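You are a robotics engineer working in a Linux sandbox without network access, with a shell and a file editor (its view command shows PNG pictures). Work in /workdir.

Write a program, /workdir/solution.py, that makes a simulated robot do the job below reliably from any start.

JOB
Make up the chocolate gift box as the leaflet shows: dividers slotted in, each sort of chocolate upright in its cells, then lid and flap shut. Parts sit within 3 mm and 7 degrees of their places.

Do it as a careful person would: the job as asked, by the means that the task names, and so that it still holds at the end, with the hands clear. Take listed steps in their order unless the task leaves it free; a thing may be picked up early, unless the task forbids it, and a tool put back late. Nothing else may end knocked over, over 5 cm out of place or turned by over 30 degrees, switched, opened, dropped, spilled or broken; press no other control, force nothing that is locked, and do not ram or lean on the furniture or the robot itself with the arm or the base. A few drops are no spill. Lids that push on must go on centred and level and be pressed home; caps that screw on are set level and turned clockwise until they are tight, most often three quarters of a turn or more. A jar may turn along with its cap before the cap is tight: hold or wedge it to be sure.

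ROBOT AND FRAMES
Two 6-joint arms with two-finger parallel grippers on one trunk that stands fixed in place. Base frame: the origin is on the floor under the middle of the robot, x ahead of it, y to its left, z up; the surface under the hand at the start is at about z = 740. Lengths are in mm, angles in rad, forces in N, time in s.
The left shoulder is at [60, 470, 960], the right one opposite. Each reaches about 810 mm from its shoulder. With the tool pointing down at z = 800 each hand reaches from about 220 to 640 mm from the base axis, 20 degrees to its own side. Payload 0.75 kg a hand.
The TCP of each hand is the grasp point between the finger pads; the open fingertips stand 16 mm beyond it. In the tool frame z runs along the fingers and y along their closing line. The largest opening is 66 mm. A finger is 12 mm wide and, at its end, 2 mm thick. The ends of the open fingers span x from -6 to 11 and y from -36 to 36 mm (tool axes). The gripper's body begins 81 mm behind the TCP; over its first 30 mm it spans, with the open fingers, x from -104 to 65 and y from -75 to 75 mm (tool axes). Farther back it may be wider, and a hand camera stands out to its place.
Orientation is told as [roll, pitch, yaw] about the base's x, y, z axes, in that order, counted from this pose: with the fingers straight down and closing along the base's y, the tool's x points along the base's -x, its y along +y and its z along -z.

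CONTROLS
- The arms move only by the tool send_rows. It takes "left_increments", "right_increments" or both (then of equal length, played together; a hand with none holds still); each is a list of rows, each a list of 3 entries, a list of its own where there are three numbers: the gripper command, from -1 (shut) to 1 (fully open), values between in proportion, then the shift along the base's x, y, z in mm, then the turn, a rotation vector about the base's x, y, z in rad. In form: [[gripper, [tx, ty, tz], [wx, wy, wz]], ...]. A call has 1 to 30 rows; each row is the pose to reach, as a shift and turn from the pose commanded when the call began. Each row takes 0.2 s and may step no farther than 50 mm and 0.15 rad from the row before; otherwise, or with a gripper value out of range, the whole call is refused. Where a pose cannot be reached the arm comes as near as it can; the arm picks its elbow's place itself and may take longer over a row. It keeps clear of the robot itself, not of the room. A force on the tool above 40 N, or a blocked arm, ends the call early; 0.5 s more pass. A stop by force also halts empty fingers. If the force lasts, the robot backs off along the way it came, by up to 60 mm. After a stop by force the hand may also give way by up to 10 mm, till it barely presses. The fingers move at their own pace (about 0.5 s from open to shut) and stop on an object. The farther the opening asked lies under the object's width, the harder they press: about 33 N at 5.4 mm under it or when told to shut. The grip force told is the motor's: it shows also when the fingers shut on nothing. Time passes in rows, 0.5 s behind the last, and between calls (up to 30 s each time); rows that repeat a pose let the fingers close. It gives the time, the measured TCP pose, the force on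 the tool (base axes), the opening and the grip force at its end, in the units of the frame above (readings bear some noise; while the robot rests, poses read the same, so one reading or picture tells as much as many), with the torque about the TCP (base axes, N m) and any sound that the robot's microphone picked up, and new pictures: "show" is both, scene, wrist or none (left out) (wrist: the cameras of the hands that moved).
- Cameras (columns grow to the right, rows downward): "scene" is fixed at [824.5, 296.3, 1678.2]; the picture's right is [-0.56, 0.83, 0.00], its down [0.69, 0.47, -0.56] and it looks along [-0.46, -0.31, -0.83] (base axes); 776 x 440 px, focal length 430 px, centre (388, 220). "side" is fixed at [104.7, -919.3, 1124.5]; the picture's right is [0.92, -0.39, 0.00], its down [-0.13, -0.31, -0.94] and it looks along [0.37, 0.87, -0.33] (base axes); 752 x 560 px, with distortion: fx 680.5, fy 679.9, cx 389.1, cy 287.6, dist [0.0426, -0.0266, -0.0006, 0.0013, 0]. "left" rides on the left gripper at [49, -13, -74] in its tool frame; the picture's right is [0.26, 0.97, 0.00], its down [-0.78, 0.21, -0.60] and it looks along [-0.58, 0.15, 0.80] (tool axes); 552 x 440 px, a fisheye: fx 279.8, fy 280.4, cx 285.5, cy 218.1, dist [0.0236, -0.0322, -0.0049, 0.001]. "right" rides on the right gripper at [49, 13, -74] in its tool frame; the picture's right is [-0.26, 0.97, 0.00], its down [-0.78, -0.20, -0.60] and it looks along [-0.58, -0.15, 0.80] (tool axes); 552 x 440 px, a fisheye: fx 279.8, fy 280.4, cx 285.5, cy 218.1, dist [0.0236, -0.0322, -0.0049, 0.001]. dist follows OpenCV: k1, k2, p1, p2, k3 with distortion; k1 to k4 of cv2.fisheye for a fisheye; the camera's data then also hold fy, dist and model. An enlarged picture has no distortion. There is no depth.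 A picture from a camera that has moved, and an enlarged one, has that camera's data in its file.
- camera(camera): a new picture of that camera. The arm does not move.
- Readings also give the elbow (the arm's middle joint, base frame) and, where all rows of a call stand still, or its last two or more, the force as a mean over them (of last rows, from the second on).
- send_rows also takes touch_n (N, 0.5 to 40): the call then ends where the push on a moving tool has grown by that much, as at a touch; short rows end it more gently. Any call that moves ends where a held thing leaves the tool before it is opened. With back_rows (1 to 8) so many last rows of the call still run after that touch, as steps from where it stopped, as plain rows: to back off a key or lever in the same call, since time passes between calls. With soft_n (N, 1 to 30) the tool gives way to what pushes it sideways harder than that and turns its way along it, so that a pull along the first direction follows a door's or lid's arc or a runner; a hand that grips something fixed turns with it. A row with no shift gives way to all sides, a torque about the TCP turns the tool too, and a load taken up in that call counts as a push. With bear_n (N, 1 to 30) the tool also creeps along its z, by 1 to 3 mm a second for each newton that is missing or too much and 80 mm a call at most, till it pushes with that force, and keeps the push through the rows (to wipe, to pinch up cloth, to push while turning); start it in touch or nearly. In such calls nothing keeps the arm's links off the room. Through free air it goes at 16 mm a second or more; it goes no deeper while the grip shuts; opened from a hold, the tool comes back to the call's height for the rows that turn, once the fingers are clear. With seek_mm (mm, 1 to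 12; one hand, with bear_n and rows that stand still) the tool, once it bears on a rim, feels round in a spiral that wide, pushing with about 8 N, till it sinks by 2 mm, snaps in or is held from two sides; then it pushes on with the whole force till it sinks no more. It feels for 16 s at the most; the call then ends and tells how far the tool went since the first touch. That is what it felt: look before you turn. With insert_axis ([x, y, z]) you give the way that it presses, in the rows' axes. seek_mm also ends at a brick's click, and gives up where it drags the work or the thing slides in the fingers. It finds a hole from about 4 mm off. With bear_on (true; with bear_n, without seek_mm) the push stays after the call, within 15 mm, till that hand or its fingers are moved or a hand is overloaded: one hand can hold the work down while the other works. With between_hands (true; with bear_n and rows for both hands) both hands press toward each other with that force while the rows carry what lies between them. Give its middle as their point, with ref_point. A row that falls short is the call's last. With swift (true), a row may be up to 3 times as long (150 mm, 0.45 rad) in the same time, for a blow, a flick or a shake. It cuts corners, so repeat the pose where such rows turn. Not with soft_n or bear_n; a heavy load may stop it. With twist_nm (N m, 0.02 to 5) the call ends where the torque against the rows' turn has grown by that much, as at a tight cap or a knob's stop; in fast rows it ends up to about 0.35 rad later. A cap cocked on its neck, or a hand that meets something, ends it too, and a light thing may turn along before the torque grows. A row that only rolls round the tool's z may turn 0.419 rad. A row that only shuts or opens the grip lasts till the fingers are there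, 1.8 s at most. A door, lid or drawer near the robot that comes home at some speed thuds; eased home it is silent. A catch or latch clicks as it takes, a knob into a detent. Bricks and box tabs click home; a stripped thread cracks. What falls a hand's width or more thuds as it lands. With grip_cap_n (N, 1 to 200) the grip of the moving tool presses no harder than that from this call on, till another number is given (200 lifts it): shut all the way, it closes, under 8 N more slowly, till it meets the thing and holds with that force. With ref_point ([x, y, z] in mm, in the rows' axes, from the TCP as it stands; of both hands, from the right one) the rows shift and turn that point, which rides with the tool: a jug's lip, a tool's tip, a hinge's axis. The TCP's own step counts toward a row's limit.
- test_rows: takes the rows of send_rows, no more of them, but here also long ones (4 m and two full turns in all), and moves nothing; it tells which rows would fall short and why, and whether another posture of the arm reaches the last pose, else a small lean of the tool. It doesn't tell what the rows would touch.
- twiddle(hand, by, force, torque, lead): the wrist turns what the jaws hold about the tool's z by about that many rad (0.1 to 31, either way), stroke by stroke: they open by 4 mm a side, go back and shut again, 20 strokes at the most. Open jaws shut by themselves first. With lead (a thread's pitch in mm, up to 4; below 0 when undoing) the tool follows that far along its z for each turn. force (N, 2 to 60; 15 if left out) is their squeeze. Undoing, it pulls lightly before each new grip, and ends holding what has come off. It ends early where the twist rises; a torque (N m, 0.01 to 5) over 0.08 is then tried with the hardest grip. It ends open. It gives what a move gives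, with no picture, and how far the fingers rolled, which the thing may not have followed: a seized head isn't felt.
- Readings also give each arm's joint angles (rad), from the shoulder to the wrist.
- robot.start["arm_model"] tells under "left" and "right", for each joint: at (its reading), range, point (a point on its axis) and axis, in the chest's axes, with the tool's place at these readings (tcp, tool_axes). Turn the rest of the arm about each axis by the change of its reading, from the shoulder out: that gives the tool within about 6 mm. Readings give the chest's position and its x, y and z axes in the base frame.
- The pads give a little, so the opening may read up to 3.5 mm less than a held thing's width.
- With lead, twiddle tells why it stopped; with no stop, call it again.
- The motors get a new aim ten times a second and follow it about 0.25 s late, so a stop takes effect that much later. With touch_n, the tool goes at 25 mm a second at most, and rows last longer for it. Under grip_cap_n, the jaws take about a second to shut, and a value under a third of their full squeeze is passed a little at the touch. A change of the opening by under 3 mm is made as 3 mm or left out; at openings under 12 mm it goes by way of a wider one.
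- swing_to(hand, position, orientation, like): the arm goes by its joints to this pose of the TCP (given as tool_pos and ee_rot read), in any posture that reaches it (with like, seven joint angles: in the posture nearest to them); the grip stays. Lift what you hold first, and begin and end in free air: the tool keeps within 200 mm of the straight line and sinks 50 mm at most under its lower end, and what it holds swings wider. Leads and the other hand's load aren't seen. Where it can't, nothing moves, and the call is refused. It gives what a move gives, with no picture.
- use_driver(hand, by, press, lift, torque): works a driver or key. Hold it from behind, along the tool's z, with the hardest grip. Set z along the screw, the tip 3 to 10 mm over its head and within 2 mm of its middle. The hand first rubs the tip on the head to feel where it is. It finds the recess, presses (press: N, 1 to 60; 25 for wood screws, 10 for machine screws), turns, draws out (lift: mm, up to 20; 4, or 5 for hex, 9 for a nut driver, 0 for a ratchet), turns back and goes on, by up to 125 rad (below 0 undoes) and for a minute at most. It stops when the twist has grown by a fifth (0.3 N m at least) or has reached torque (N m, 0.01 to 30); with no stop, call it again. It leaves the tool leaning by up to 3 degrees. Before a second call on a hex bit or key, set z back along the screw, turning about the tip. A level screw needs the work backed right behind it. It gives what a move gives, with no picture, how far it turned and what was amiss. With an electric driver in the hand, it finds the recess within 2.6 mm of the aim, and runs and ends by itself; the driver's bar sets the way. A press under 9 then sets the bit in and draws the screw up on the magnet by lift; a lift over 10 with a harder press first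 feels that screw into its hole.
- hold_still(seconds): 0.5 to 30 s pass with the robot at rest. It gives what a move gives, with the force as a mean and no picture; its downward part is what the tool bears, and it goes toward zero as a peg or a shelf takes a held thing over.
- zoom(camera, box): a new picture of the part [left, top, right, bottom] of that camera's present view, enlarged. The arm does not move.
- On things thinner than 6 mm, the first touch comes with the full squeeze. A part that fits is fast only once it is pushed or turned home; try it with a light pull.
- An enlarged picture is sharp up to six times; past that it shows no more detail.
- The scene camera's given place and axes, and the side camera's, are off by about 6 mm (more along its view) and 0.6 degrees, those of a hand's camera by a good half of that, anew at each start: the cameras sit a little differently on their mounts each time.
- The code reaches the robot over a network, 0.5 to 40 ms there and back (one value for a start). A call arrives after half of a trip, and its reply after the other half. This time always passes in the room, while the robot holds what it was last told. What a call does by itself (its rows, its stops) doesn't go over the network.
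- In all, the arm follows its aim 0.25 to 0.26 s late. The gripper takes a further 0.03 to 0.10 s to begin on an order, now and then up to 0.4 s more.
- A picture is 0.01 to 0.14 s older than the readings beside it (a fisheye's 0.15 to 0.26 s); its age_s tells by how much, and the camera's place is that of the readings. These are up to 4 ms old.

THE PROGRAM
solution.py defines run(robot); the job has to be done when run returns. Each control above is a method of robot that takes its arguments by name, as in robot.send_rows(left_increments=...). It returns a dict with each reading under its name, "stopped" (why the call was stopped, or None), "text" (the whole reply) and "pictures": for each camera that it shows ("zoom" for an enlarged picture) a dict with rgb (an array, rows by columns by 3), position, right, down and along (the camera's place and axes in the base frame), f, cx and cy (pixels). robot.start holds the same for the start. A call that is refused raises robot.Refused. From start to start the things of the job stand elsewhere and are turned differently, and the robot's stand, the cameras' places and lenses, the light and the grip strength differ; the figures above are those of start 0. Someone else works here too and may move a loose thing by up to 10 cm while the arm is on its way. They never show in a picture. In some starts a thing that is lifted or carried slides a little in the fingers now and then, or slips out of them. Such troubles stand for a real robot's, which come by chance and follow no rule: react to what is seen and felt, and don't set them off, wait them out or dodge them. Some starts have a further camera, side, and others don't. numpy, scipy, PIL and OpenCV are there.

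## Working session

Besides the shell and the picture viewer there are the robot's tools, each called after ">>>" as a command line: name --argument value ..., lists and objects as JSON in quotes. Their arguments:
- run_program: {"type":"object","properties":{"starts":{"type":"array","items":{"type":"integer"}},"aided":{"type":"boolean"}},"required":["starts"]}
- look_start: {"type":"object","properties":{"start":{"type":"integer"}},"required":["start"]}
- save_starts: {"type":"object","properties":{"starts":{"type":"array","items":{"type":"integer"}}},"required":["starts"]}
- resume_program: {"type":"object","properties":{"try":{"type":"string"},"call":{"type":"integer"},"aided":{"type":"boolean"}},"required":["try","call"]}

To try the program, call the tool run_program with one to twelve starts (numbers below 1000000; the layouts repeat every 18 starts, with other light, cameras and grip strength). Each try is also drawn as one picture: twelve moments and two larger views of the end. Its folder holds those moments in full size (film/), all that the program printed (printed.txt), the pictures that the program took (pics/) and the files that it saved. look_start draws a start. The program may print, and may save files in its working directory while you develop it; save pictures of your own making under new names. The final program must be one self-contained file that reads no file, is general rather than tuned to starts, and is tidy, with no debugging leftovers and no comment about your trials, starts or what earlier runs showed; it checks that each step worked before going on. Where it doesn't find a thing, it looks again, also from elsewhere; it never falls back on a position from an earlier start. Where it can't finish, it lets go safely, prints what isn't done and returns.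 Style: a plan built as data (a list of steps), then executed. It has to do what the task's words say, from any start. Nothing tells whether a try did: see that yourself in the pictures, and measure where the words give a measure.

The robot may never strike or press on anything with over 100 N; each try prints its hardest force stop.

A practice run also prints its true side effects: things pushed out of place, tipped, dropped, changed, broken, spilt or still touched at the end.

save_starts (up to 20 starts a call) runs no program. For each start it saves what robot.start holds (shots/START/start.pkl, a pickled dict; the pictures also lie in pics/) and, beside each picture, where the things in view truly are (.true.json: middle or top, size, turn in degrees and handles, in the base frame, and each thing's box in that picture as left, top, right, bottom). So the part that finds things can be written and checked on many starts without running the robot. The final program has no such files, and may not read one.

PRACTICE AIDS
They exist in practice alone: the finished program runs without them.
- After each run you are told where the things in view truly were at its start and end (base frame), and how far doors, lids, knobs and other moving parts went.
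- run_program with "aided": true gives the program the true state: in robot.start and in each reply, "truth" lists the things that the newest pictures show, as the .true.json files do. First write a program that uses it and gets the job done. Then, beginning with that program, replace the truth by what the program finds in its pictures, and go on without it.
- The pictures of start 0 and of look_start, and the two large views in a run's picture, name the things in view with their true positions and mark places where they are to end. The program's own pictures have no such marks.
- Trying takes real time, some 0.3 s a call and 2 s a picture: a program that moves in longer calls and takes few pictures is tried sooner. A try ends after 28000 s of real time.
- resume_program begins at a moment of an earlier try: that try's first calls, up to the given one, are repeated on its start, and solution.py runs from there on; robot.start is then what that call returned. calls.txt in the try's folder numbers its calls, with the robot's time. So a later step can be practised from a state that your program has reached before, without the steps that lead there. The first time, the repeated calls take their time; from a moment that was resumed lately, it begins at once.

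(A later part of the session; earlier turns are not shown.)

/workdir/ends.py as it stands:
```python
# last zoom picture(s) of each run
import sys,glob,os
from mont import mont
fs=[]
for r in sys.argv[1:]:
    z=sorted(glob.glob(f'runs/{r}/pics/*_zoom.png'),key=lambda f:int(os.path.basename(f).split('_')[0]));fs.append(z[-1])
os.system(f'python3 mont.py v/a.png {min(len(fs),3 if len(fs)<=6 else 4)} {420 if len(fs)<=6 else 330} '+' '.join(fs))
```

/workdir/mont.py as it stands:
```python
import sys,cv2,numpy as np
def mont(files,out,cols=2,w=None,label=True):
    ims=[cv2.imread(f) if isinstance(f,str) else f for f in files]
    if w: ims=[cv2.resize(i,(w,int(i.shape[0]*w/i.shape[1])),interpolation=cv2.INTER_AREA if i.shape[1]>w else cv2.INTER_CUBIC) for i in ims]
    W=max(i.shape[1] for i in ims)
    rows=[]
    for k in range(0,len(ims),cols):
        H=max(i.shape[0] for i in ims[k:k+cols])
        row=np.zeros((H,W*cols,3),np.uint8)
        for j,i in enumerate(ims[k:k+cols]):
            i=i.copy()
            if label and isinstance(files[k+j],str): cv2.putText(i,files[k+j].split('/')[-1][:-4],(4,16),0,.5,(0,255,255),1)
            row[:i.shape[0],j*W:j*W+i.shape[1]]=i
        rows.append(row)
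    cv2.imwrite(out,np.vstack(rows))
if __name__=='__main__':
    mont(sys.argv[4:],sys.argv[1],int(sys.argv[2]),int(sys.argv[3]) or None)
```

>>> run_program --starts '[329,330,331,332,333,334,335,336,337,338,339,340]'

```text
start 329: the program ran to its end; ended at 1467 s after 694 calls; force stops 0; side effects: none; picture: runs/055_start329/film.png
truly, at the start (base frame, mm): chocolate gift box middle [409.0, 64.0, 757.0], turned 6.0 degrees; long divider middle [536.0, 306.0, 766.0], turned -103.0 degrees; long divider middle [496.0, 316.0, 766.0], turned -103.0 degrees; short divider middle [455.0, 325.0, 766.0], turned -103.0 degrees; short divider middle [414.0, 335.0, 766.0], turned -103.0 degrees; short divider middle [373.0, 344.0, 766.0], turned -103.0 degrees; foiled chocolate middle [262.0, -239.0, 754.0], turned -72.0 degrees; star chocolate middle [318.0, -400.0, 752.0], turned 163.0 degrees; nut chocolate middle [295.0, -311.0, 752.0], turned 32.0 degrees; star chocolate middle [512.0, -239.0, 767.0], turned -91.0 degrees; nut chocolate middle [436.0, -205.0, 767.0], turned 81.0 degrees; foiled chocolate middle [440.0, -304.0, 768.0], turned 71.0 degrees; foiled chocolate middle [587.0, -279.0, 753.0], turned 91.0 degrees; nut chocolate middle [507.0, -328.0, 767.0], turned 24.0 degrees; star chocolate middle [606.0, -356.0, 753.0], turned -92.0 degrees; nut chocolate middle [450.0, -79.0, 752.0], turned 46.0 degrees
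truly, at the end (base frame, mm): chocolate gift box middle [361.0, 54.0, 757.0], turned -30.0 degrees; long divider middle [351.0, 36.0, 755.0], turned -30.0 degrees; long divider middle [371.0, 71.0, 755.0], turned -30.0 degrees; short divider middle [326.0, 74.0, 755.0], turned -120.0 degrees; short divider middle [361.0, 53.0, 755.0], turned 60.0 degrees; short divider middle [396.0, 33.0, 755.0], turned 60.0 degrees; foiled chocolate middle [343.0, 64.0, 757.0], turned 58.0 degrees; star chocolate middle [435.0, 58.0, 756.0], turned -46.0 degrees; nut chocolate middle [308.0, 85.0, 756.0], turned 33.0 degrees; star chocolate middle [363.0, 100.0, 756.0], turned -60.0 degrees; nut chocolate middle [399.0, 79.0, 756.0], turned 142.0 degrees; foiled chocolate middle [329.0, 120.0, 757.0], turned 71.0 degrees; foiled chocolate middle [393.0, -13.0, 757.0], turned -87.0 degrees; nut chocolate middle [415.0, 22.0, 756.0], turned -65.0 degrees; star chocolate middle [358.0, 8.0, 756.0], turned -29.0 degrees; nut chocolate middle [323.0, 28.0, 756.0], turned -135.0 degrees
The box is made up and shut.

start 330: the program ran to its end; ended at 1304 s after 695 calls; force stops 0; side effects: none; picture: runs/055_start330/film.png
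truly, at the start (base frame, mm): chocolate gift box middle [401.0, 5.0, 757.0], turned -65.0 degrees; long divider middle [482.0, 292.0, 766.0], turned -83.0 degrees; long divider middle [440.0, 286.0, 766.0], turned -83.0 degrees; short divider middle [398.0, 281.0, 766.0], turned -83.0 degrees; short divider middle [357.0, 276.0, 766.0], turned -83.0 degrees; short divider middle [315.0, 270.0, 766.0], turned -83.0 degrees; foiled chocolate middle [272.0, -275.0, 753.0], turned 86.0 degrees; star chocolate middle [508.0, -322.0, 767.0], turned 17.0 degrees; nut chocolate middle [397.0, -309.0, 767.0], turned 155.0 degrees; star chocolate middle [405.0, -240.0, 767.0], turned 1.0 degrees; nut chocolate middle [501.0, -136.0, 767.0], turned 123.0 degrees; foiled chocolate middle [400.0, -363.0, 768.0], turned -90.0 degrees; foiled chocolate middle [464.0, -363.0, 768.0], turned -90.0 degrees; nut chocolate middle [267.0, -371.0, 752.0], turned -47.0 degrees; star chocolate middle [445.0, -285.0, 767.0], turned -167.0 degrees; nut chocolate middle [389.0, -443.0, 753.0], turned 178.0 degrees
truly, at the end (base frame, mm): chocolate gift box middle [338.0, -6.0, 757.0], turned -19.0 degrees; long divider middle [331.0, -25.0, 755.0], turned -19.0 degrees; long divider middle [345.0, 14.0, 755.0], turned -19.0 degrees; short divider middle [300.0, 8.0, 755.0], turned -109.0 degrees; short divider middle [338.0, -6.0, 755.0], turned 71.0 degrees; short divider middle [376.0, -19.0, 755.0], turned 71.0 degrees; foiled chocolate middle [383.0, -64.0, 757.0], turned 34.0 degrees; star chocolate middle [344.0, -51.0, 756.0], turned 27.0 degrees; nut chocolate middle [281.0, 15.0, 756.0], turned -119.0 degrees; star chocolate middle [410.0, 12.0, 756.0], turned -4.0 degrees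; nut chocolate middle [371.0, 25.0, 756.0], turned -166.0 degrees; foiled chocolate middle [318.0, 0.0, 757.0], turned 176.0 degrees; foiled chocolate middle [358.0, -12.0, 757.0], turned -80.0 degrees; nut chocolate middle [394.0, -26.0, 756.0], turned 53.0 degrees; star chocolate middle [267.0, -25.0, 756.0], turned -171.0 degrees; nut chocolate middle [305.0, -39.0, 756.0], turned -166.0 degrees
The box is made up and shut.

start 331: the program ran to its end; ended at 1578 s after 787 calls; force stops 0; side effects: none; picture: runs/055_start331/film.png
truly, at the start (base frame, mm): chocolate gift box middle [411.0, 27.0, 757.0], turned -92.0 degrees; long divider middle [539.0, 335.0, 766.0], turned -66.0 degrees; long divider middle [501.0, 318.0, 766.0], turned -66.0 degrees; short divider middle [463.0, 301.0, 766.0], turned -66.0 degrees; short divider middle [424.0, 284.0, 766.0], turned -66.0 degrees; short divider middle [386.0, 267.0, 766.0], turned -66.0 degrees; foiled chocolate middle [531.0, -444.0, 754.0], turned 176.0 degrees; star chocolate middle [366.0, -371.0, 767.0], turned 128.0 degrees; nut chocolate middle [355.0, -286.0, 767.0], turned -92.0 degrees; star chocolate middle [488.0, -63.0, 752.0], turned -157.0 degrees; nut chocolate middle [559.0, -180.0, 767.0], turned 143.0 degrees; foiled chocolate middle [314.0, -336.0, 753.0], turned 82.0 degrees; foiled chocolate middle [596.0, -358.0, 753.0], turned -90.0 degrees; nut chocolate middle [520.0, -357.0, 767.0], turned 107.0 degrees; star chocolate middle [458.0, -298.0, 767.0], turned -93.0 degrees; nut chocolate middle [413.0, -217.0, 767.0], turned -102.0 degrees
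truly, at the end (base frame, mm): chocolate gift box middle [346.0, 14.0, 757.0], turned -28.0 degrees; long divider middle [337.0, -4.0, 755.0], turned -29.0 degrees; long divider middle [356.0, 32.0, 755.0], turned -29.0 degrees; short divider middle [311.0, 33.0, 755.0], turned -119.0 degrees; short divider middle [382.0, -5.0, 755.0], turned -118.0 degrees; short divider middle [347.0, 14.0, 755.0], turned 61.0 degrees; foiled chocolate middle [381.0, -52.0, 757.0], turned 42.0 degrees; star chocolate middle [421.0, 21.0, 756.0], turned 84.0 degrees; nut chocolate middle [400.0, -16.0, 756.0], turned 180.0 degrees; star chocolate middle [345.0, -32.0, 756.0], turned 172.0 degrees; nut chocolate middle [293.0, 43.0, 756.0], turned -170.0 degrees; foiled chocolate middle [330.0, 24.0, 757.0], turned 84.0 degrees; foiled chocolate middle [365.0, 5.0, 757.0], turned -171.0 degrees; nut chocolate middle [310.0, -12.0, 756.0], turned 95.0 degrees; star chocolate middle [348.0, 60.0, 756.0], turned -91.0 degrees; nut chocolate middle [384.0, 41.0, 756.0], turned -44.0 degrees
pack chocolate 9: the right arm stopped: stopped in row 6 (right hand): the held thing left the tool; the commanded pose is now the measured one
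The box is made up and shut.

start 332: the program ran to its end; ended at 1194 s after 616 calls; force stops 0; side effects: none; picture: runs/055_start332/film.png
truly, at the start (base frame, mm): chocolate gift box middle [402.0, 124.0, 757.0], turned 48.0 degrees; long divider middle [529.0, 446.0, 766.0], turned -84.0 degrees; long divider middle [487.0, 442.0, 766.0], turned -84.0 degrees; short divider middle [445.0, 437.0, 766.0], turned -84.0 degrees; short divider middle [403.0, 433.0, 766.0], turned -84.0 degrees; short divider middle [361.0, 429.0, 766.0], turned -84.0 degrees; foiled chocolate middle [508.0, -94.0, 768.0], turned -161.0 degrees; star chocolate middle [531.0, -261.0, 767.0], turned -179.0 degrees; nut chocolate middle [576.0, -263.0, 752.0], turned 145.0 degrees; star chocolate middle [475.0, -347.0, 753.0], turned 175.0 degrees; nut chocolate middle [558.0, -77.0, 767.0], turned 38.0 degrees; foiled chocolate middle [320.0, -257.0, 753.0], turned -32.0 degrees; foiled chocolate middle [587.0, -210.0, 753.0], turned 63.0 degrees; nut chocolate middle [548.0, -148.0, 767.0], turned -82.0 degrees; star chocolate middle [468.0, -234.0, 767.0], turned 12.0 degrees; nut chocolate middle [403.0, -7.0, 753.0], turned 7.0 degrees
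truly, at the end (base frame, mm): chocolate gift box middle [338.0, 103.0, 757.0], turned -31.0 degrees; long divider middle [328.0, 86.0, 755.0], turned -31.0 degrees; long divider middle [348.0, 120.0, 755.0], turned -31.0 degrees; short divider middle [303.0, 123.0, 755.0], turned -121.0 degrees; short divider middle [338.0, 103.0, 755.0], turned -121.0 degrees; short divider middle [373.0, 82.0, 755.0], turned -121.0 degrees; foiled chocolate middle [321.0, 114.0, 757.0], turned -117.0 degrees; star chocolate middle [265.0, 100.0, 756.0], turned -120.0 degrees; nut chocolate middle [299.0, 78.0, 756.0], turned -155.0 degrees; star chocolate middle [334.0, 58.0, 756.0], turned -169.0 degrees; nut chocolate middle [377.0, 126.0, 756.0], turned 23.0 degrees; foiled chocolate middle [355.0, 94.0, 757.0], turned 57.0 degrees; foiled chocolate middle [370.0, 36.0, 757.0], turned 48.0 degrees; nut chocolate middle [286.0, 135.0, 756.0], turned -52.0 degrees; star chocolate middle [412.0, 107.0, 756.0], turned -34.0 degrees; nut chocolate middle [391.0, 71.0, 756.0], turned -53.0 degrees
The box is made up and shut.

start 333: the program ran to its end; ended at 1406 s after 664 calls; force stops 0; side effects: none; picture: runs/055_start333/film.png
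truly, at the start (base frame, mm): chocolate gift box middle [515.0, 105.0, 757.0], turned 83.0 degrees; long divider middle [582.0, 415.0, 766.0], turned -96.0 degrees; long divider middle [541.0, 419.0, 766.0], turned -96.0 degrees; short divider middle [499.0, 424.0, 766.0], turned -96.0 degrees; short divider middle [457.0, 429.0, 766.0], turned -96.0 degrees; short divider middle [415.0, 433.0, 766.0], turned -96.0 degrees; foiled chocolate middle [500.0, -154.0, 768.0], turned -139.0 degrees; star chocolate middle [670.0, -248.0, 752.0], turned -110.0 degrees; nut chocolate middle [403.0, -230.0, 767.0], turned 145.0 degrees; star chocolate middle [433.0, -154.0, 767.0], turned -87.0 degrees; nut chocolate middle [484.0, -53.0, 767.0], turned -37.0 degrees; foiled chocolate middle [571.0, -265.0, 768.0], turned -106.0 degrees; foiled chocolate middle [558.0, -163.0, 768.0], turned -166.0 degrees; nut chocolate middle [633.0, -173.0, 752.0], turned -94.0 degrees; star chocolate middle [352.0, -258.0, 752.0], turned 110.0 degrees; nut chocolate middle [387.0, -12.0, 754.0], turned 180.0 degrees
truly, at the end (base frame, mm): chocolate gift box middle [332.0, 110.0, 757.0], turned 2.0 degrees; long divider middle [333.0, 89.0, 755.0], turned -178.0 degrees; long divider middle [331.0, 130.0, 755.0], turned -177.0 degrees; short divider middle [292.0, 108.0, 755.0], turned 92.0 degrees; short divider middle [332.0, 110.0, 755.0], turned 93.0 degrees; short divider middle [373.0, 111.0, 755.0], turned 93.0 degrees; foiled chocolate middle [269.0, 149.0, 757.0], turned -91.0 degrees; star chocolate middle [354.0, 70.0, 756.0], turned 52.0 degrees; nut chocolate middle [271.0, 108.0, 756.0], turned 148.0 degrees; star chocolate middle [310.0, 150.0, 756.0], turned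 -38.0 degrees; nut chocolate middle [351.0, 151.0, 756.0], turned 71.0 degrees; foiled chocolate middle [353.0, 110.0, 757.0], turned -104.0 degrees; foiled chocolate middle [311.0, 109.0, 757.0], turned 152.0 degrees; nut chocolate middle [393.0, 113.0, 756.0], turned -61.0 degrees; star chocolate middle [391.0, 153.0, 756.0], turned -127.0 degrees; nut chocolate middle [313.0, 68.0, 756.0], turned -47.0 degrees
The box is made up and shut.

start 334: the program ran to its end; ended at 1396 s after 680 calls; force stops 0; side effects: none; picture: runs/055_start334/film.png
truly, at the start (base frame, mm): chocolate gift box middle [432.0, 30.0, 757.0], turned 27.0 degrees; long divider middle [543.0, 342.0, 766.0], turned -89.0 degrees; long divider middle [501.0, 341.0, 766.0], turned -89.0 degrees; short divider middle [459.0, 340.0, 766.0], turned -89.0 degrees; short divider middle [417.0, 340.0, 766.0], turned -89.0 degrees; short divider middle [375.0, 339.0, 766.0], turned -89.0 degrees; foiled chocolate middle [508.0, -224.0, 768.0], turned 177.0 degrees; star chocolate middle [533.0, -324.0, 767.0], turned -126.0 degrees; nut chocolate middle [345.0, -296.0, 767.0], turned 11.0 degrees; star chocolate middle [392.0, -144.0, 767.0], turned -89.0 degrees; nut chocolate middle [442.0, -178.0, 767.0], turned 42.0 degrees; foiled chocolate middle [386.0, -392.0, 768.0], turned 56.0 degrees; foiled chocolate middle [483.0, -372.0, 768.0], turned -180.0 degrees; nut chocolate middle [593.0, -279.0, 753.0], turned -94.0 degrees; star chocolate middle [292.0, -288.0, 752.0], turned -83.0 degrees; nut chocolate middle [604.0, -155.0, 753.0], turned 89.0 degrees
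truly, at the end (base frame, mm): chocolate gift box middle [353.0, 16.0, 757.0], turned -28.0 degrees; long divider middle [344.0, -1.0, 755.0], turned -28.0 degrees; long divider middle [363.0, 34.0, 755.0], turned -28.0 degrees; short divider middle [318.0, 36.0, 755.0], turned -118.0 degrees; short divider middle [353.0, 16.0, 755.0], turned -118.0 degrees; short divider middle [389.0, -3.0, 755.0], turned -118.0 degrees; foiled chocolate middle [335.0, 27.0, 757.0], turned 178.0 degrees; star chocolate middle [352.0, -28.0, 756.0], turned -125.0 degrees; nut chocolate middle [300.0, 46.0, 756.0], turned 102.0 degrees; star chocolate middle [354.0, 62.0, 756.0], turned -27.0 degrees; nut chocolate middle [391.0, 42.0, 756.0], turned -47.0 degrees; foiled chocolate middle [370.0, 6.0, 757.0], turned 58.0 degrees; foiled chocolate middle [389.0, -48.0, 757.0], turned -179.0 degrees; nut chocolate middle [315.0, -11.0, 756.0], turned 25.0 degrees; star chocolate middle [279.0, 9.0, 756.0], turned 173.0 degrees; nut chocolate middle [407.0, -13.0, 756.0], turned -71.0 degrees
pack chocolate 1: the star chocolate isn't where it was
The box is made up and shut.

start 335: the program ran to its end; ended at 1812 s after 922 calls; force stops 0; side effects: none; picture: runs/055_start335/film.png
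truly, at the start (base frame, mm): chocolate gift box middle [411.0, 86.0, 757.0], turned 77.0 degrees; long divider middle [542.0, 342.0, 766.0], turned -96.0 degrees; long divider middle [500.0, 347.0, 766.0], turned -96.0 degrees; short divider middle [459.0, 351.0, 766.0], turned -96.0 degrees; short divider middle [417.0, 356.0, 766.0], turned -96.0 degrees; short divider middle [375.0, 360.0, 766.0], turned -96.0 degrees; foiled chocolate middle [450.0, -189.0, 768.0], turned -90.0 degrees; star chocolate middle [534.0, -235.0, 767.0], turned -178.0 degrees; nut chocolate middle [315.0, -276.0, 753.0], turned -88.0 degrees; star chocolate middle [618.0, -84.0, 752.0], turned 46.0 degrees; nut chocolate middle [495.0, -138.0, 767.0], turned 126.0 degrees; foiled chocolate middle [559.0, -308.0, 768.0], turned 162.0 degrees; foiled chocolate middle [582.0, -252.0, 753.0], turned -74.0 degrees; nut chocolate middle [305.0, -329.0, 753.0], turned 91.0 degrees; star chocolate middle [379.0, -306.0, 767.0], turned -10.0 degrees; nut chocolate middle [347.0, -182.0, 767.0], turned -21.0 degrees
truly, at the end (base frame, mm): chocolate gift box middle [334.0, 72.0, 757.0], turned -32.0 degrees; long divider middle [323.0, 55.0, 755.0], turned -32.0 degrees; long divider middle [344.0, 89.0, 755.0], turned -32.0 degrees; short divider middle [299.0, 93.0, 755.0], turned -122.0 degrees; short divider middle [334.0, 72.0, 755.0], turned -122.0 degrees; short divider middle [368.0, 50.0, 755.0], turned 58.0 degrees; foiled chocolate middle [303.0, 139.0, 757.0], turned -119.0 degrees; star chocolate middle [338.0, 117.0, 756.0], turned -43.0 degrees; nut chocolate middle [386.0, 38.0, 756.0], turned -106.0 degrees; star chocolate middle [330.0, 27.0, 756.0], turned -59.0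 degrees; nut chocolate middle [282.0, 103.0, 756.0], turned -159.0 degrees; foiled chocolate middle [351.0, 62.0, 757.0], turned 161.0 degrees; foiled chocolate middle [316.0, 82.0, 757.0], turned 1.0 degrees; nut chocolate middle [295.0, 48.0, 756.0], turned 116.0 degrees; star chocolate middle [408.0, 74.0, 756.0], turned -40.0 degrees; nut chocolate middle [373.0, 96.0, 756.0], turned 69.0 degrees
pack chocolate 10: the chocolate keeps sliding in the fingers
The box is made up and shut.

start 336: the program ran to its end; ended at 1425 s after 700 calls; force stops 0; side effects: none; picture: runs/055_start336/film.png
truly, at the start (base frame, mm): chocolate gift box middle [407.0, 43.0, 757.0], turned 33.0 degrees; long divider middle [542.0, 330.0, 766.0], turned -99.0 degrees; long divider middle [501.0, 337.0, 766.0], turned -99.0 degrees; short divider middle [460.0, 343.0, 766.0], turned -99.0 degrees; short divider middle [418.0, 350.0, 766.0], turned -99.0 degrees; short divider middle [377.0, 357.0, 766.0], turned -99.0 degrees; foiled chocolate middle [301.0, -182.0, 754.0], turned 90.0 degrees; star chocolate middle [506.0, -319.0, 767.0], turned 27.0 degrees; nut chocolate middle [377.0, -308.0, 767.0], turned -60.0 degrees; star chocolate middle [476.0, -452.0, 753.0], turned 11.0 degrees; nut chocolate middle [404.0, -104.0, 753.0], turned 179.0 degrees; foiled chocolate middle [452.0, -295.0, 768.0], turned -123.0 degrees; foiled chocolate middle [559.0, -332.0, 768.0], turned -92.0 degrees; nut chocolate middle [321.0, -374.0, 752.0], turned -16.0 degrees; star chocolate middle [293.0, -325.0, 753.0], turned -95.0 degrees; nut chocolate middle [596.0, -200.0, 753.0], turned 95.0 degrees
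truly, at the end (base frame, mm): chocolate gift box middle [349.0, 28.0, 757.0], turned -41.0 degrees; long divider middle [336.0, 13.0, 755.0], turned -41.0 degrees; long divider middle [363.0, 43.0, 755.0], turned -41.0 degrees; short divider middle [319.0, 55.0, 755.0], turned -131.0 degrees; short divider middle [350.0, 28.0, 755.0], turned -131.0 degrees; short divider middle [380.0, 1.0, 755.0], turned -131.0 degrees; foiled chocolate middle [368.0, -43.0, 757.0], turned 153.0 degrees; star chocolate middle [423.0, 17.0, 756.0], turned -60.0 degrees; nut chocolate middle [391.0, 46.0, 756.0], turned -57.0 degrees; star chocolate middle [338.0, -16.0, 756.0], turned -46.0 degrees; nut chocolate middle [394.0, -14.0, 756.0], turned -177.0 degrees; foiled chocolate middle [334.0, 43.0, 757.0], turned -118.0 degrees; foiled chocolate middle [366.0, 15.0, 757.0], turned 2.0 degrees; nut chocolate middle [304.0, 70.0, 756.0], turned -102.0 degrees; star chocolate middle [276.0, 37.0, 756.0], turned -44.0 degrees; nut chocolate middle [307.0, 11.0, 756.0], turned 156.0 degrees
The box is made up and shut.

start 337: the program ran to its end; ended at 1530 s after 763 calls; force stops 0; side effects: none; picture: runs/055_start337/film.png
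truly, at the start (base frame, mm): chocolate gift box middle [368.0, 20.0, 757.0], turned -40.0 degrees; long divider middle [494.0, 324.0, 766.0], turned -84.0 degrees; long divider middle [452.0, 320.0, 766.0], turned -84.0 degrees; short divider middle [410.0, 315.0, 766.0], turned -84.0 degrees; short divider middle [368.0, 311.0, 766.0], turned -84.0 degrees; short divider middle [327.0, 307.0, 766.0], turned -84.0 degrees; foiled chocolate middle [400.0, -239.0, 768.0], turned -90.0 degrees; star chocolate middle [272.0, -287.0, 752.0], turned -108.0 degrees; nut chocolate middle [350.0, -396.0, 767.0], turned -146.0 degrees; star chocolate middle [299.0, -198.0, 767.0], turned -169.0 degrees; nut chocolate middle [464.0, -177.0, 767.0], turned -90.0 degrees; foiled chocolate middle [538.0, -362.0, 753.0], turned -89.0 degrees; foiled chocolate middle [453.0, -377.0, 768.0], turned -163.0 degrees; nut chocolate middle [382.0, -295.0, 767.0], turned -98.0 degrees; star chocolate middle [262.0, -364.0, 753.0], turned -99.0 degrees; nut chocolate middle [539.0, -231.0, 753.0], turned -90.0 degrees
truly, at the end (base frame, mm): chocolate gift box middle [350.0, 25.0, 757.0], turned -28.0 degrees; long divider middle [340.0, 7.0, 755.0], turned -28.0 degrees; long divider middle [359.0, 43.0, 755.0], turned -28.0 degrees; short divider middle [314.0, 44.0, 755.0], turned -118.0 degrees; short divider middle [350.0, 25.0, 755.0], turned 62.0 degrees; short divider middle [386.0, 6.0, 755.0], turned 62.0 degrees; foiled chocolate middle [331.0, 34.0, 757.0], turned 6.0 degrees; star chocolate middle [277.0, 16.0, 756.0], turned -92.0 degrees; nut chocolate middle [312.0, -2.0, 756.0], turned -57.0 degrees; star chocolate middle [351.0, 71.0, 756.0], turned -169.0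 degrees; nut chocolate middle [388.0, 51.0, 756.0], turned -179.0 degrees; foiled chocolate middle [385.0, -40.0, 757.0], turned 79.0 degrees; foiled chocolate middle [369.0, 14.0, 757.0], turned -157.0 degrees; nut chocolate middle [296.0, 53.0, 756.0], turned -97.0 degrees; star chocolate middle [348.0, -21.0, 756.0], turned -29.0 degrees; nut chocolate middle [404.0, -4.0, 756.0], turned -124.0 degrees
draw the box near: the box isn't where it was
The box is made up and shut.

start 338: the program ran to its end; ended at 1329 s after 624 calls; force stops 0; side effects: none; picture: runs/055_start338/film.png
truly, at the start (base frame, mm): chocolate gift box middle [423.0, 37.0, 757.0], turned -113.0 degrees; long divider middle [540.0, 304.0, 766.0], turned -94.0 degrees; long divider middle [499.0, 307.0, 766.0], turned -94.0 degrees; short divider middle [457.0, 309.0, 766.0], turned -94.0 degrees; short divider middle [415.0, 312.0, 766.0], turned -94.0 degrees; short divider middle [373.0, 315.0, 766.0], turned -94.0 degrees; foiled chocolate middle [412.0, -253.0, 768.0], turned -12.0 degrees; star chocolate middle [400.0, -345.0, 767.0], turned 149.0 degrees; nut chocolate middle [293.0, -301.0, 752.0], turned 165.0 degrees; star chocolate middle [391.0, -149.0, 767.0], turned -146.0 degrees; nut chocolate middle [518.0, -165.0, 767.0], turned -38.0 degrees; foiled chocolate middle [443.0, -398.0, 768.0], turned 88.0 degrees; foiled chocolate middle [590.0, -358.0, 753.0], turned 75.0 degrees; nut chocolate middle [460.0, -297.0, 767.0], turned -107.0 degrees; star chocolate middle [292.0, -402.0, 753.0], turned 96.0 degrees; nut chocolate middle [341.0, -115.0, 753.0], turned 4.0 degrees
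truly, at the end (base frame, mm): chocolate gift box middle [352.0, 31.0, 757.0], turned -28.0 degrees; long divider middle [342.0, 13.0, 755.0], turned -28.0 degrees; long divider middle [361.0, 48.0, 755.0], turned -28.0 degrees; short divider middle [316.0, 50.0, 755.0], turned -118.0 degrees; short divider middle [352.0, 31.0, 755.0], turned -118.0 degrees; short divider middle [388.0, 11.0, 755.0], turned 62.0 degrees; foiled chocolate middle [334.0, 41.0, 757.0], turned -10.0 degrees; star chocolate middle [278.0, 25.0, 756.0], turned -30.0 degrees; nut chocolate middle [298.0, 61.0, 756.0], turned 64.0 degrees; star chocolate middle [353.0, 78.0, 756.0], turned 21.0 degrees; nut chocolate middle [390.0, 57.0, 756.0], turned -127.0 degrees; foiled chocolate middle [370.0, 21.0, 757.0], turned -120.0 degrees; foiled chocolate middle [385.0, -34.0, 757.0], turned 136.0 degrees; nut chocolate middle [406.0, 2.0, 756.0], turned -15.0 degrees; star chocolate middle [350.0, -15.0, 756.0], turned -13.0 degrees; nut chocolate middle [315.0, 5.0, 756.0], turned 62.0 degrees
draw the box near: the left arm stopped: stopped in row 6 (left hand): the held thing left the tool; the commanded pose is now the measured one
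The box is made up and shut.

start 339: the program ran to its end; ended at 1413 s after 677 calls; force stops 0; side effects: none; picture: runs/055_start339/film.png
truly, at the start (base frame, mm): chocolate gift box middle [398.0, 46.0, 757.0], turned -166.0 degrees; long divider middle [485.0, 337.0, 766.0], turned -91.0 degrees; long divider middle [443.0, 337.0, 766.0], turned -91.0 degrees; short divider middle [401.0, 338.0, 766.0], turned -91.0 degrees; short divider middle [359.0, 338.0, 766.0], turned -91.0 degrees; short divider middle [317.0, 339.0, 766.0], turned -91.0 degrees; foiled chocolate middle [380.0, -390.0, 753.0], turned -178.0 degrees; star chocolate middle [458.0, -232.0, 767.0], turned 12.0 degrees; nut chocolate middle [407.0, -309.0, 767.0], turned -127.0 degrees; star chocolate middle [336.0, -127.0, 767.0], turned -90.0 degrees; nut chocolate middle [388.0, -182.0, 767.0], turned 57.0 degrees; foiled chocolate middle [272.0, -361.0, 753.0], turned 172.0 degrees; foiled chocolate middle [507.0, -320.0, 768.0], turned -20.0 degrees; nut chocolate middle [540.0, -249.0, 752.0], turned -1.0 degrees; star chocolate middle [325.0, -221.0, 767.0], turned 53.0 degrees; nut chocolate middle [427.0, -32.0, 752.0], turned -87.0 degrees
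truly, at the end (base frame, mm): chocolate gift box middle [356.0, 89.0, 757.0], turned -33.0 degrees; long divider middle [345.0, 72.0, 755.0], turned -33.0 degrees; long divider middle [367.0, 106.0, 755.0], turned -33.0 degrees; short divider middle [356.0, 89.0, 755.0], turned 57.0 degrees; short divider middle [322.0, 111.0, 755.0], turned 57.0 degrees; short divider middle [390.0, 67.0, 755.0], turned 57.0 degrees; foiled chocolate middle [373.0, 79.0, 757.0], turned 169.0 degrees; star chocolate middle [283.0, 89.0, 756.0], turned 70.0 degrees; nut chocolate middle [316.0, 65.0, 756.0], turned -99.0 degrees; star chocolate middle [362.0, 136.0, 756.0], turned -17.0 degrees; nut chocolate middle [395.0, 112.0, 756.0], turned 115.0 degrees; foiled chocolate middle [339.0, 101.0, 757.0], turned -25.0 degrees; foiled chocolate middle [327.0, 157.0, 757.0], turned -37.0 degrees; nut chocolate middle [305.0, 123.0, 756.0], turned -18.0 degrees; star chocolate middle [430.0, 90.0, 756.0], turned 6.0 degrees; nut chocolate middle [408.0, 54.0, 756.0], turned 69.0 degrees
slot in divider 1 (long): the box isn't where it was
The box is made up and shut.

start 340: the program ran to its end; ended at 1469 s after 707 calls; force stops 0; side effects: none; picture: runs/055_start340/film.png
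truly, at the start (base frame, mm): chocolate gift box middle [394.0, 142.0, 757.0], turned 110.0 degrees; long divider middle [537.0, 427.0, 766.0], turned -81.0 degrees; long divider middle [495.0, 421.0, 766.0], turned -81.0 degrees; short divider middle [454.0, 414.0, 766.0], turned -81.0 degrees; short divider middle [412.0, 408.0, 766.0], turned -81.0 degrees; short divider middle [371.0, 401.0, 766.0], turned -81.0 degrees; foiled chocolate middle [470.0, -132.0, 768.0], turned -94.0 degrees; star chocolate middle [604.0, -186.0, 753.0], turned -85.0 degrees; nut chocolate middle [526.0, -260.0, 767.0], turned 20.0 degrees; star chocolate middle [344.0, -69.0, 767.0], turned -137.0 degrees; nut chocolate middle [390.0, 10.0, 753.0], turned 2.0 degrees; foiled chocolate middle [464.0, -214.0, 768.0], turned -143.0 degrees; foiled chocolate middle [576.0, -261.0, 753.0], turned -5.0 degrees; nut chocolate middle [383.0, -302.0, 767.0], turned -73.0 degrees; star chocolate middle [311.0, -344.0, 753.0], turned -34.0 degrees; nut chocolate middle [563.0, -20.0, 753.0], turned 3.0 degrees
truly, at the end (base frame, mm): chocolate gift box middle [339.0, 119.0, 757.0], turned -50.0 degrees; long divider middle [323.0, 106.0, 755.0], turned -50.0 degrees; long divider middle [354.0, 132.0, 755.0], turned -50.0 degrees; short divider middle [313.0, 150.0, 755.0], turned -140.0 degrees; short divider middle [339.0, 118.0, 755.0], turned -140.0 degrees; short divider middle [365.0, 87.0, 755.0], turned 40.0 degrees; foiled chocolate middle [332.0, 192.0, 757.0], turned 95.0 degrees; star chocolate middle [268.0, 141.0, 756.0], turned 45.0 degrees; nut chocolate middle [299.0, 167.0, 756.0], turned 25.0 degrees; star chocolate middle [357.0, 161.0, 756.0], turned 23.0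 degrees; nut chocolate middle [295.0, 108.0, 756.0], turned 33.0 degrees; foiled chocolate middle [326.0, 134.0, 757.0], turned -56.0 degrees; foiled chocolate middle [352.0, 103.0, 757.0], turned 79.0 degrees; nut chocolate middle [383.0, 130.0, 756.0], turned 11.0 degrees; star chocolate middle [320.0, 77.0, 756.0], turned -14.0 degrees; nut chocolate middle [378.0, 72.0, 756.0], turned 86.0 degrees
The box is made up and shut.
```

```bash
cd /workdir; cat meas.py; python3 meas.py <<'E'
329 361 54 -30|351 36 371 71 326 74 361 53 396 33|343 64 435 58 308 85 363 100 399 79 329 120 393 -13 415 22 358 8 323 28
330 338 -6 -19|331 -25 345 14 300 8 338 -6 376 -19|383 -64 344 -51 281 15 410 12 371 25 318 0 358 -12 394 -26 267 -25 305 -39
331 346 14 -28.5|337 -4 356 32 311 33 382 -5 347 14|381 -52 421 21 400 -16 345 -32 293 43 330 24 365 5 310 -12 348 60 384 41
332 338 103 -31|328 86 348 120 303 123 338 103 373 82|321 114 265 100 299 78 334 58 377 126 355 94 370 36 286 135 412 107 391 71
333 332 110 2.4|333 89 331 130 292 108 332 110 373 111|269 149 354 70 271 108 310 150 351 151 353 110 311 109 393 113 391 153 313 68
334 353 16 -28|344 -1 363 34 318 36 353 16 389 -3|335 27 352 -28 300 46 354 62 391 42 370 6 389 -48 315 -11 279 9 407 -13
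335 334 72 -32|323 55 344 89 299 93 334 72 368 50|303 139 338 117 386 38 330 27 282 103 351 62 316 82 295 48 408 74 373 96
336 349 28 -41|336 13 363 43 319 55 350 28 380 1|368 -43 423 17 391 46 338 -16 394 -14 334 43 366 15 304 70 276 37 307 11
337 350 25 -28|340 7 359 43 314 44 350 25 386 6|331 34 277 16 312 -2 351 71 388 51 385 -40 369 14 296 53 348 -21 404 -4
338 352 31 -28|342 13 361 48 316 50 352 31 388 11|334 41 278 25 298 61 353 78 390 57 370 21 385 -34 406 2 350 -15 315 5
339 356 89 -33|345 72 367 106 356 89 322 111 390 67|373 79 283 89 316 65 362 136 395 112 339 101 327 157 305 123 430 90 408 54
340 339 119 -50|323 106 354 132 313 150 339 118 365 87|332 192 268 141 299 167 357 161 295 108 326 134 352 103 383 130 320 77 378 72
E
python3 ends.py $(ls runs | grep ^055)
```

```text
# python3 meas.py <<< "name boxx boxy yaw | 5 dividers x y | 10 chocs x y" ; sorts in the truth list's order
import sys,numpy as np
PAT=[["f","s","n","s"],["n","f","f","n"],["s","n","s","f"]];ORDER="fsnsnffnsn"
D=np.array([[0,-20.5],[0,20.5],[-41,0],[0,0],[41,0]])
for line in sys.stdin:
    if not line.strip(): continue
    name,*v=line.replace('|',' ').split();v=np.array(v,float);b=v[:3];d=v[3:13].reshape(5,2);c=v[13:].reshape(-1,2)
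    mid=np.vstack([d,b[:2]]).mean(0);a=np.radians(b[2]);R=np.array([[np.cos(a),-np.sin(a)],[np.sin(a),np.cos(a)]])
    p=(c-mid)@R;col=np.round(p[:,0]/41+1.5).astype(int);row=np.round(1-p[:,1]/41).astype(int)
    o=p-np.c_[(col-1.5)*41,(1-row)*41];dd=((d-mid)@R)[:,None]-D
    print(name,'sorts ok',all(PAT[r][k]==s for r,k,s in zip(row,col,ORDER)),'dividers',np.hypot(*dd.T).min(0).max().round(1),'chocs',np.sort(np.hypot(*o.T))[::-1][:4].round(1),'mean',o.mean(0).round(1))
329 sorts ok True dividers 0.5 chocs [1.1 1.1 0.8 0.8] mean [-0.1  0.1]
330 sorts ok True dividers 0.8 chocs [2.2 1.5 1.3 1.3] mean [ 0.1 -0.4]
331 sorts ok True dividers 0.8 chocs [1.5 1.1 0.9 0.9] mean [0.3 0.2]
332 sorts ok True dividers 1.0 chocs [1.8 1.5 1.  1. ] mean [0.  0.4]
333 sorts ok True dividers 0.8 chocs [1.  1.  0.9 0.9] mean [-0.2  0.2]
334 sorts ok True dividers 1.0 chocs [1.6 1.5 1.3 1.2] mean [-0.3 -0. ]
335 sorts ok True dividers 0.6 chocs [1.5 1.3 1.  1. ] mean [ 0.3 -0.1]
336 sorts ok True dividers 0.5 chocs [2.5 1.9 1.6 1.6] mean [-0.3 -0. ]
337 sorts ok True dividers 0.5 chocs [1.8 1.7 1.  1. ] mean [ 0.4 -0.4]
338 sorts ok True dividers 0.9 chocs [1.9 1.7 1.5 1.5] mean [-0.4  0.6]
339 sorts ok True dividers 0.5 chocs [1.7 1.6 1.3 1.2] mean [0.  0.3]
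340 sorts ok True dividers 0.7 chocs [1.6 1.3 1.3 0.8] mean [-0.3  0.3]
```

View /workdir/v/a.png

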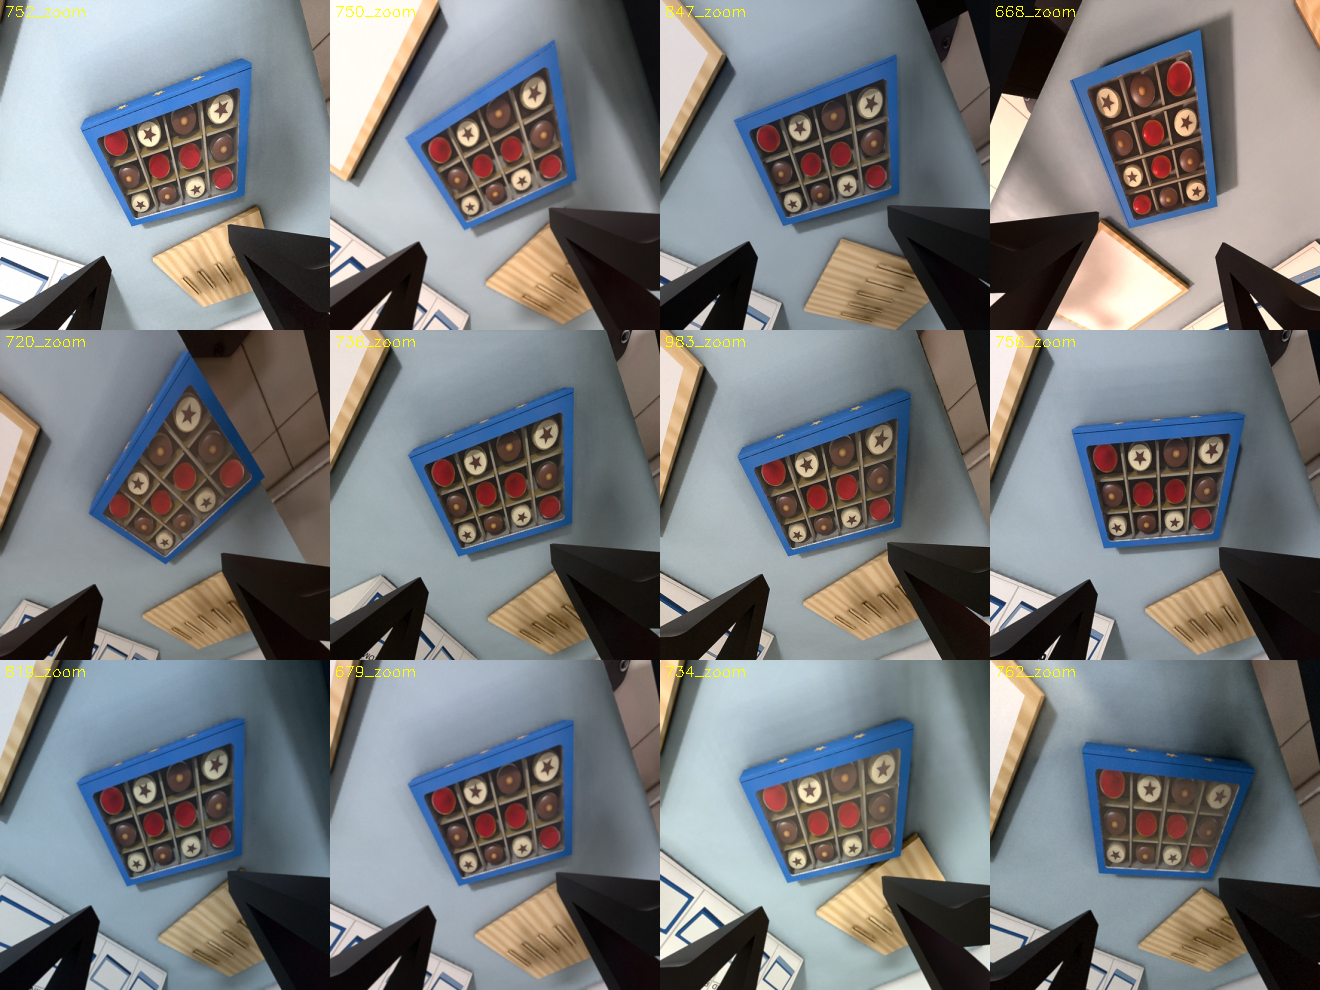

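```bash
cd /workdir; cat rs.py; head -c 600 runs/055_start335/calls.txt; echo; ls runs/055_start335/pics | wc -l; grep -n zoom runs/055_start335/calls.txt | awk '{printf "%s ", $0; if (NR%6==0) print ""}' | cut -c1-10 | head -2; awk 'NR>640 && NR<800' runs/055_start335/calls.txt | cut -c1-60 | grep zoom | tr '\n' ';' | cut -c1-1500
```

```text
# python3 rs.py RUN cols width n... : montage of an unaided run's zoom pictures
import sys
from mont import mont
mont([f'runs/{sys.argv[1]}/pics/{int(n):03d}_zoom.png' for n in sys.argv[4:]],'v/a.png',int(sys.argv[2]),int(sys.argv[3]))
1 0.8 s swing_to
2 1.5 s swing_to
3 5.8 s send_rows
4 5.8 s zoom
5 10.2 s send_rows
6 10.2 s zoom
7 13.4 s send_rows
8 17.5 s send_rows
9 17.5 s zoom
10 21.2 s send_rows
11 21.2 s zoom
12 25.0 s send_rows
13 25.0 s zoom
14 31.7 s send_rows
15 38.2 s send_rows
16 38.2 s zoom
17 43.4 s send_rows
18 44.7 s send_rows
19 44.8 s zoom
20 49.8 s send_rows
21 51.1 s send_rows
22 51.1 s zoom
23 56.4 s send_rows
24 58.1 s send_rows
25 58.1 s zoom
26 64.3 s send_rows
27 69.9 s send_rows
28 69.9 s zoom
29 73.8 s send_rows
30 73.8 s zoom
31 79.4 s send_rows
32 84.9 s send_rows
33 85.0 s zoom
34 89.1 s send_
458
4:4 5.8 s 
19:19 44.8
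645 1153.1 s zoom;653 1175.7 s zoom;659 1186.6 s zoom;661 1193.3 s zoom;676 1214.5 s zoom;679 1223.7 s zoom;686 1236.0 s zoom;693 1253.9 s zoom;701 1269.0 s zoom;708 1287.8 s zoom;716 1301.7 s zoom;718 1307.6 s zoom;721 1315.2 s zoom;724 1323.2 s zoom;727 1330.7 s zoom;734 1354.0 s zoom;736 1370.0 s zoom;738 1374.1 s zoom;740 1377.7 s zoom;742 1382.3 s zoom;744 1386.5 s zoom;746 1391.5 s zoom;749 1398.8 s zoom;753 1411.4 s zoom;755 1417.6 s zoom;757 1421.2 s zoom;760 1429.2 s zoom;762 1432.3 s zoom;764 1436.9 s zoom;766 1441.3 s zoom;769 1452.0 s zoom;772 1475.1 s zoom;777 1484.8 s zoom;779 1490.8 s zoom;791 1508.0 s zoom;793 1515.2 s zoom;
```

```bash
cd /workdir; ls runs/055_start335/pics | grep zoom | awk -F_ '$1>760 && $1<840{printf "%s ",$1}'; echo; python3 rs.py 055_start335 6 230 $(ls runs/055_start335/pics | grep zoom | awk -F_ '$1>770 && $1<832{printf "%s ",$1}')
```

```text
765 765 773 773 775 775 778 778 781 781 785 785 792 792 794 794 796 796 798 798 800 800 802 802 804 804 808 808 812 812 814 814 816 816 819 819 821 821 823 823 825 825 828 828 832 832 837 837 839 839 
```

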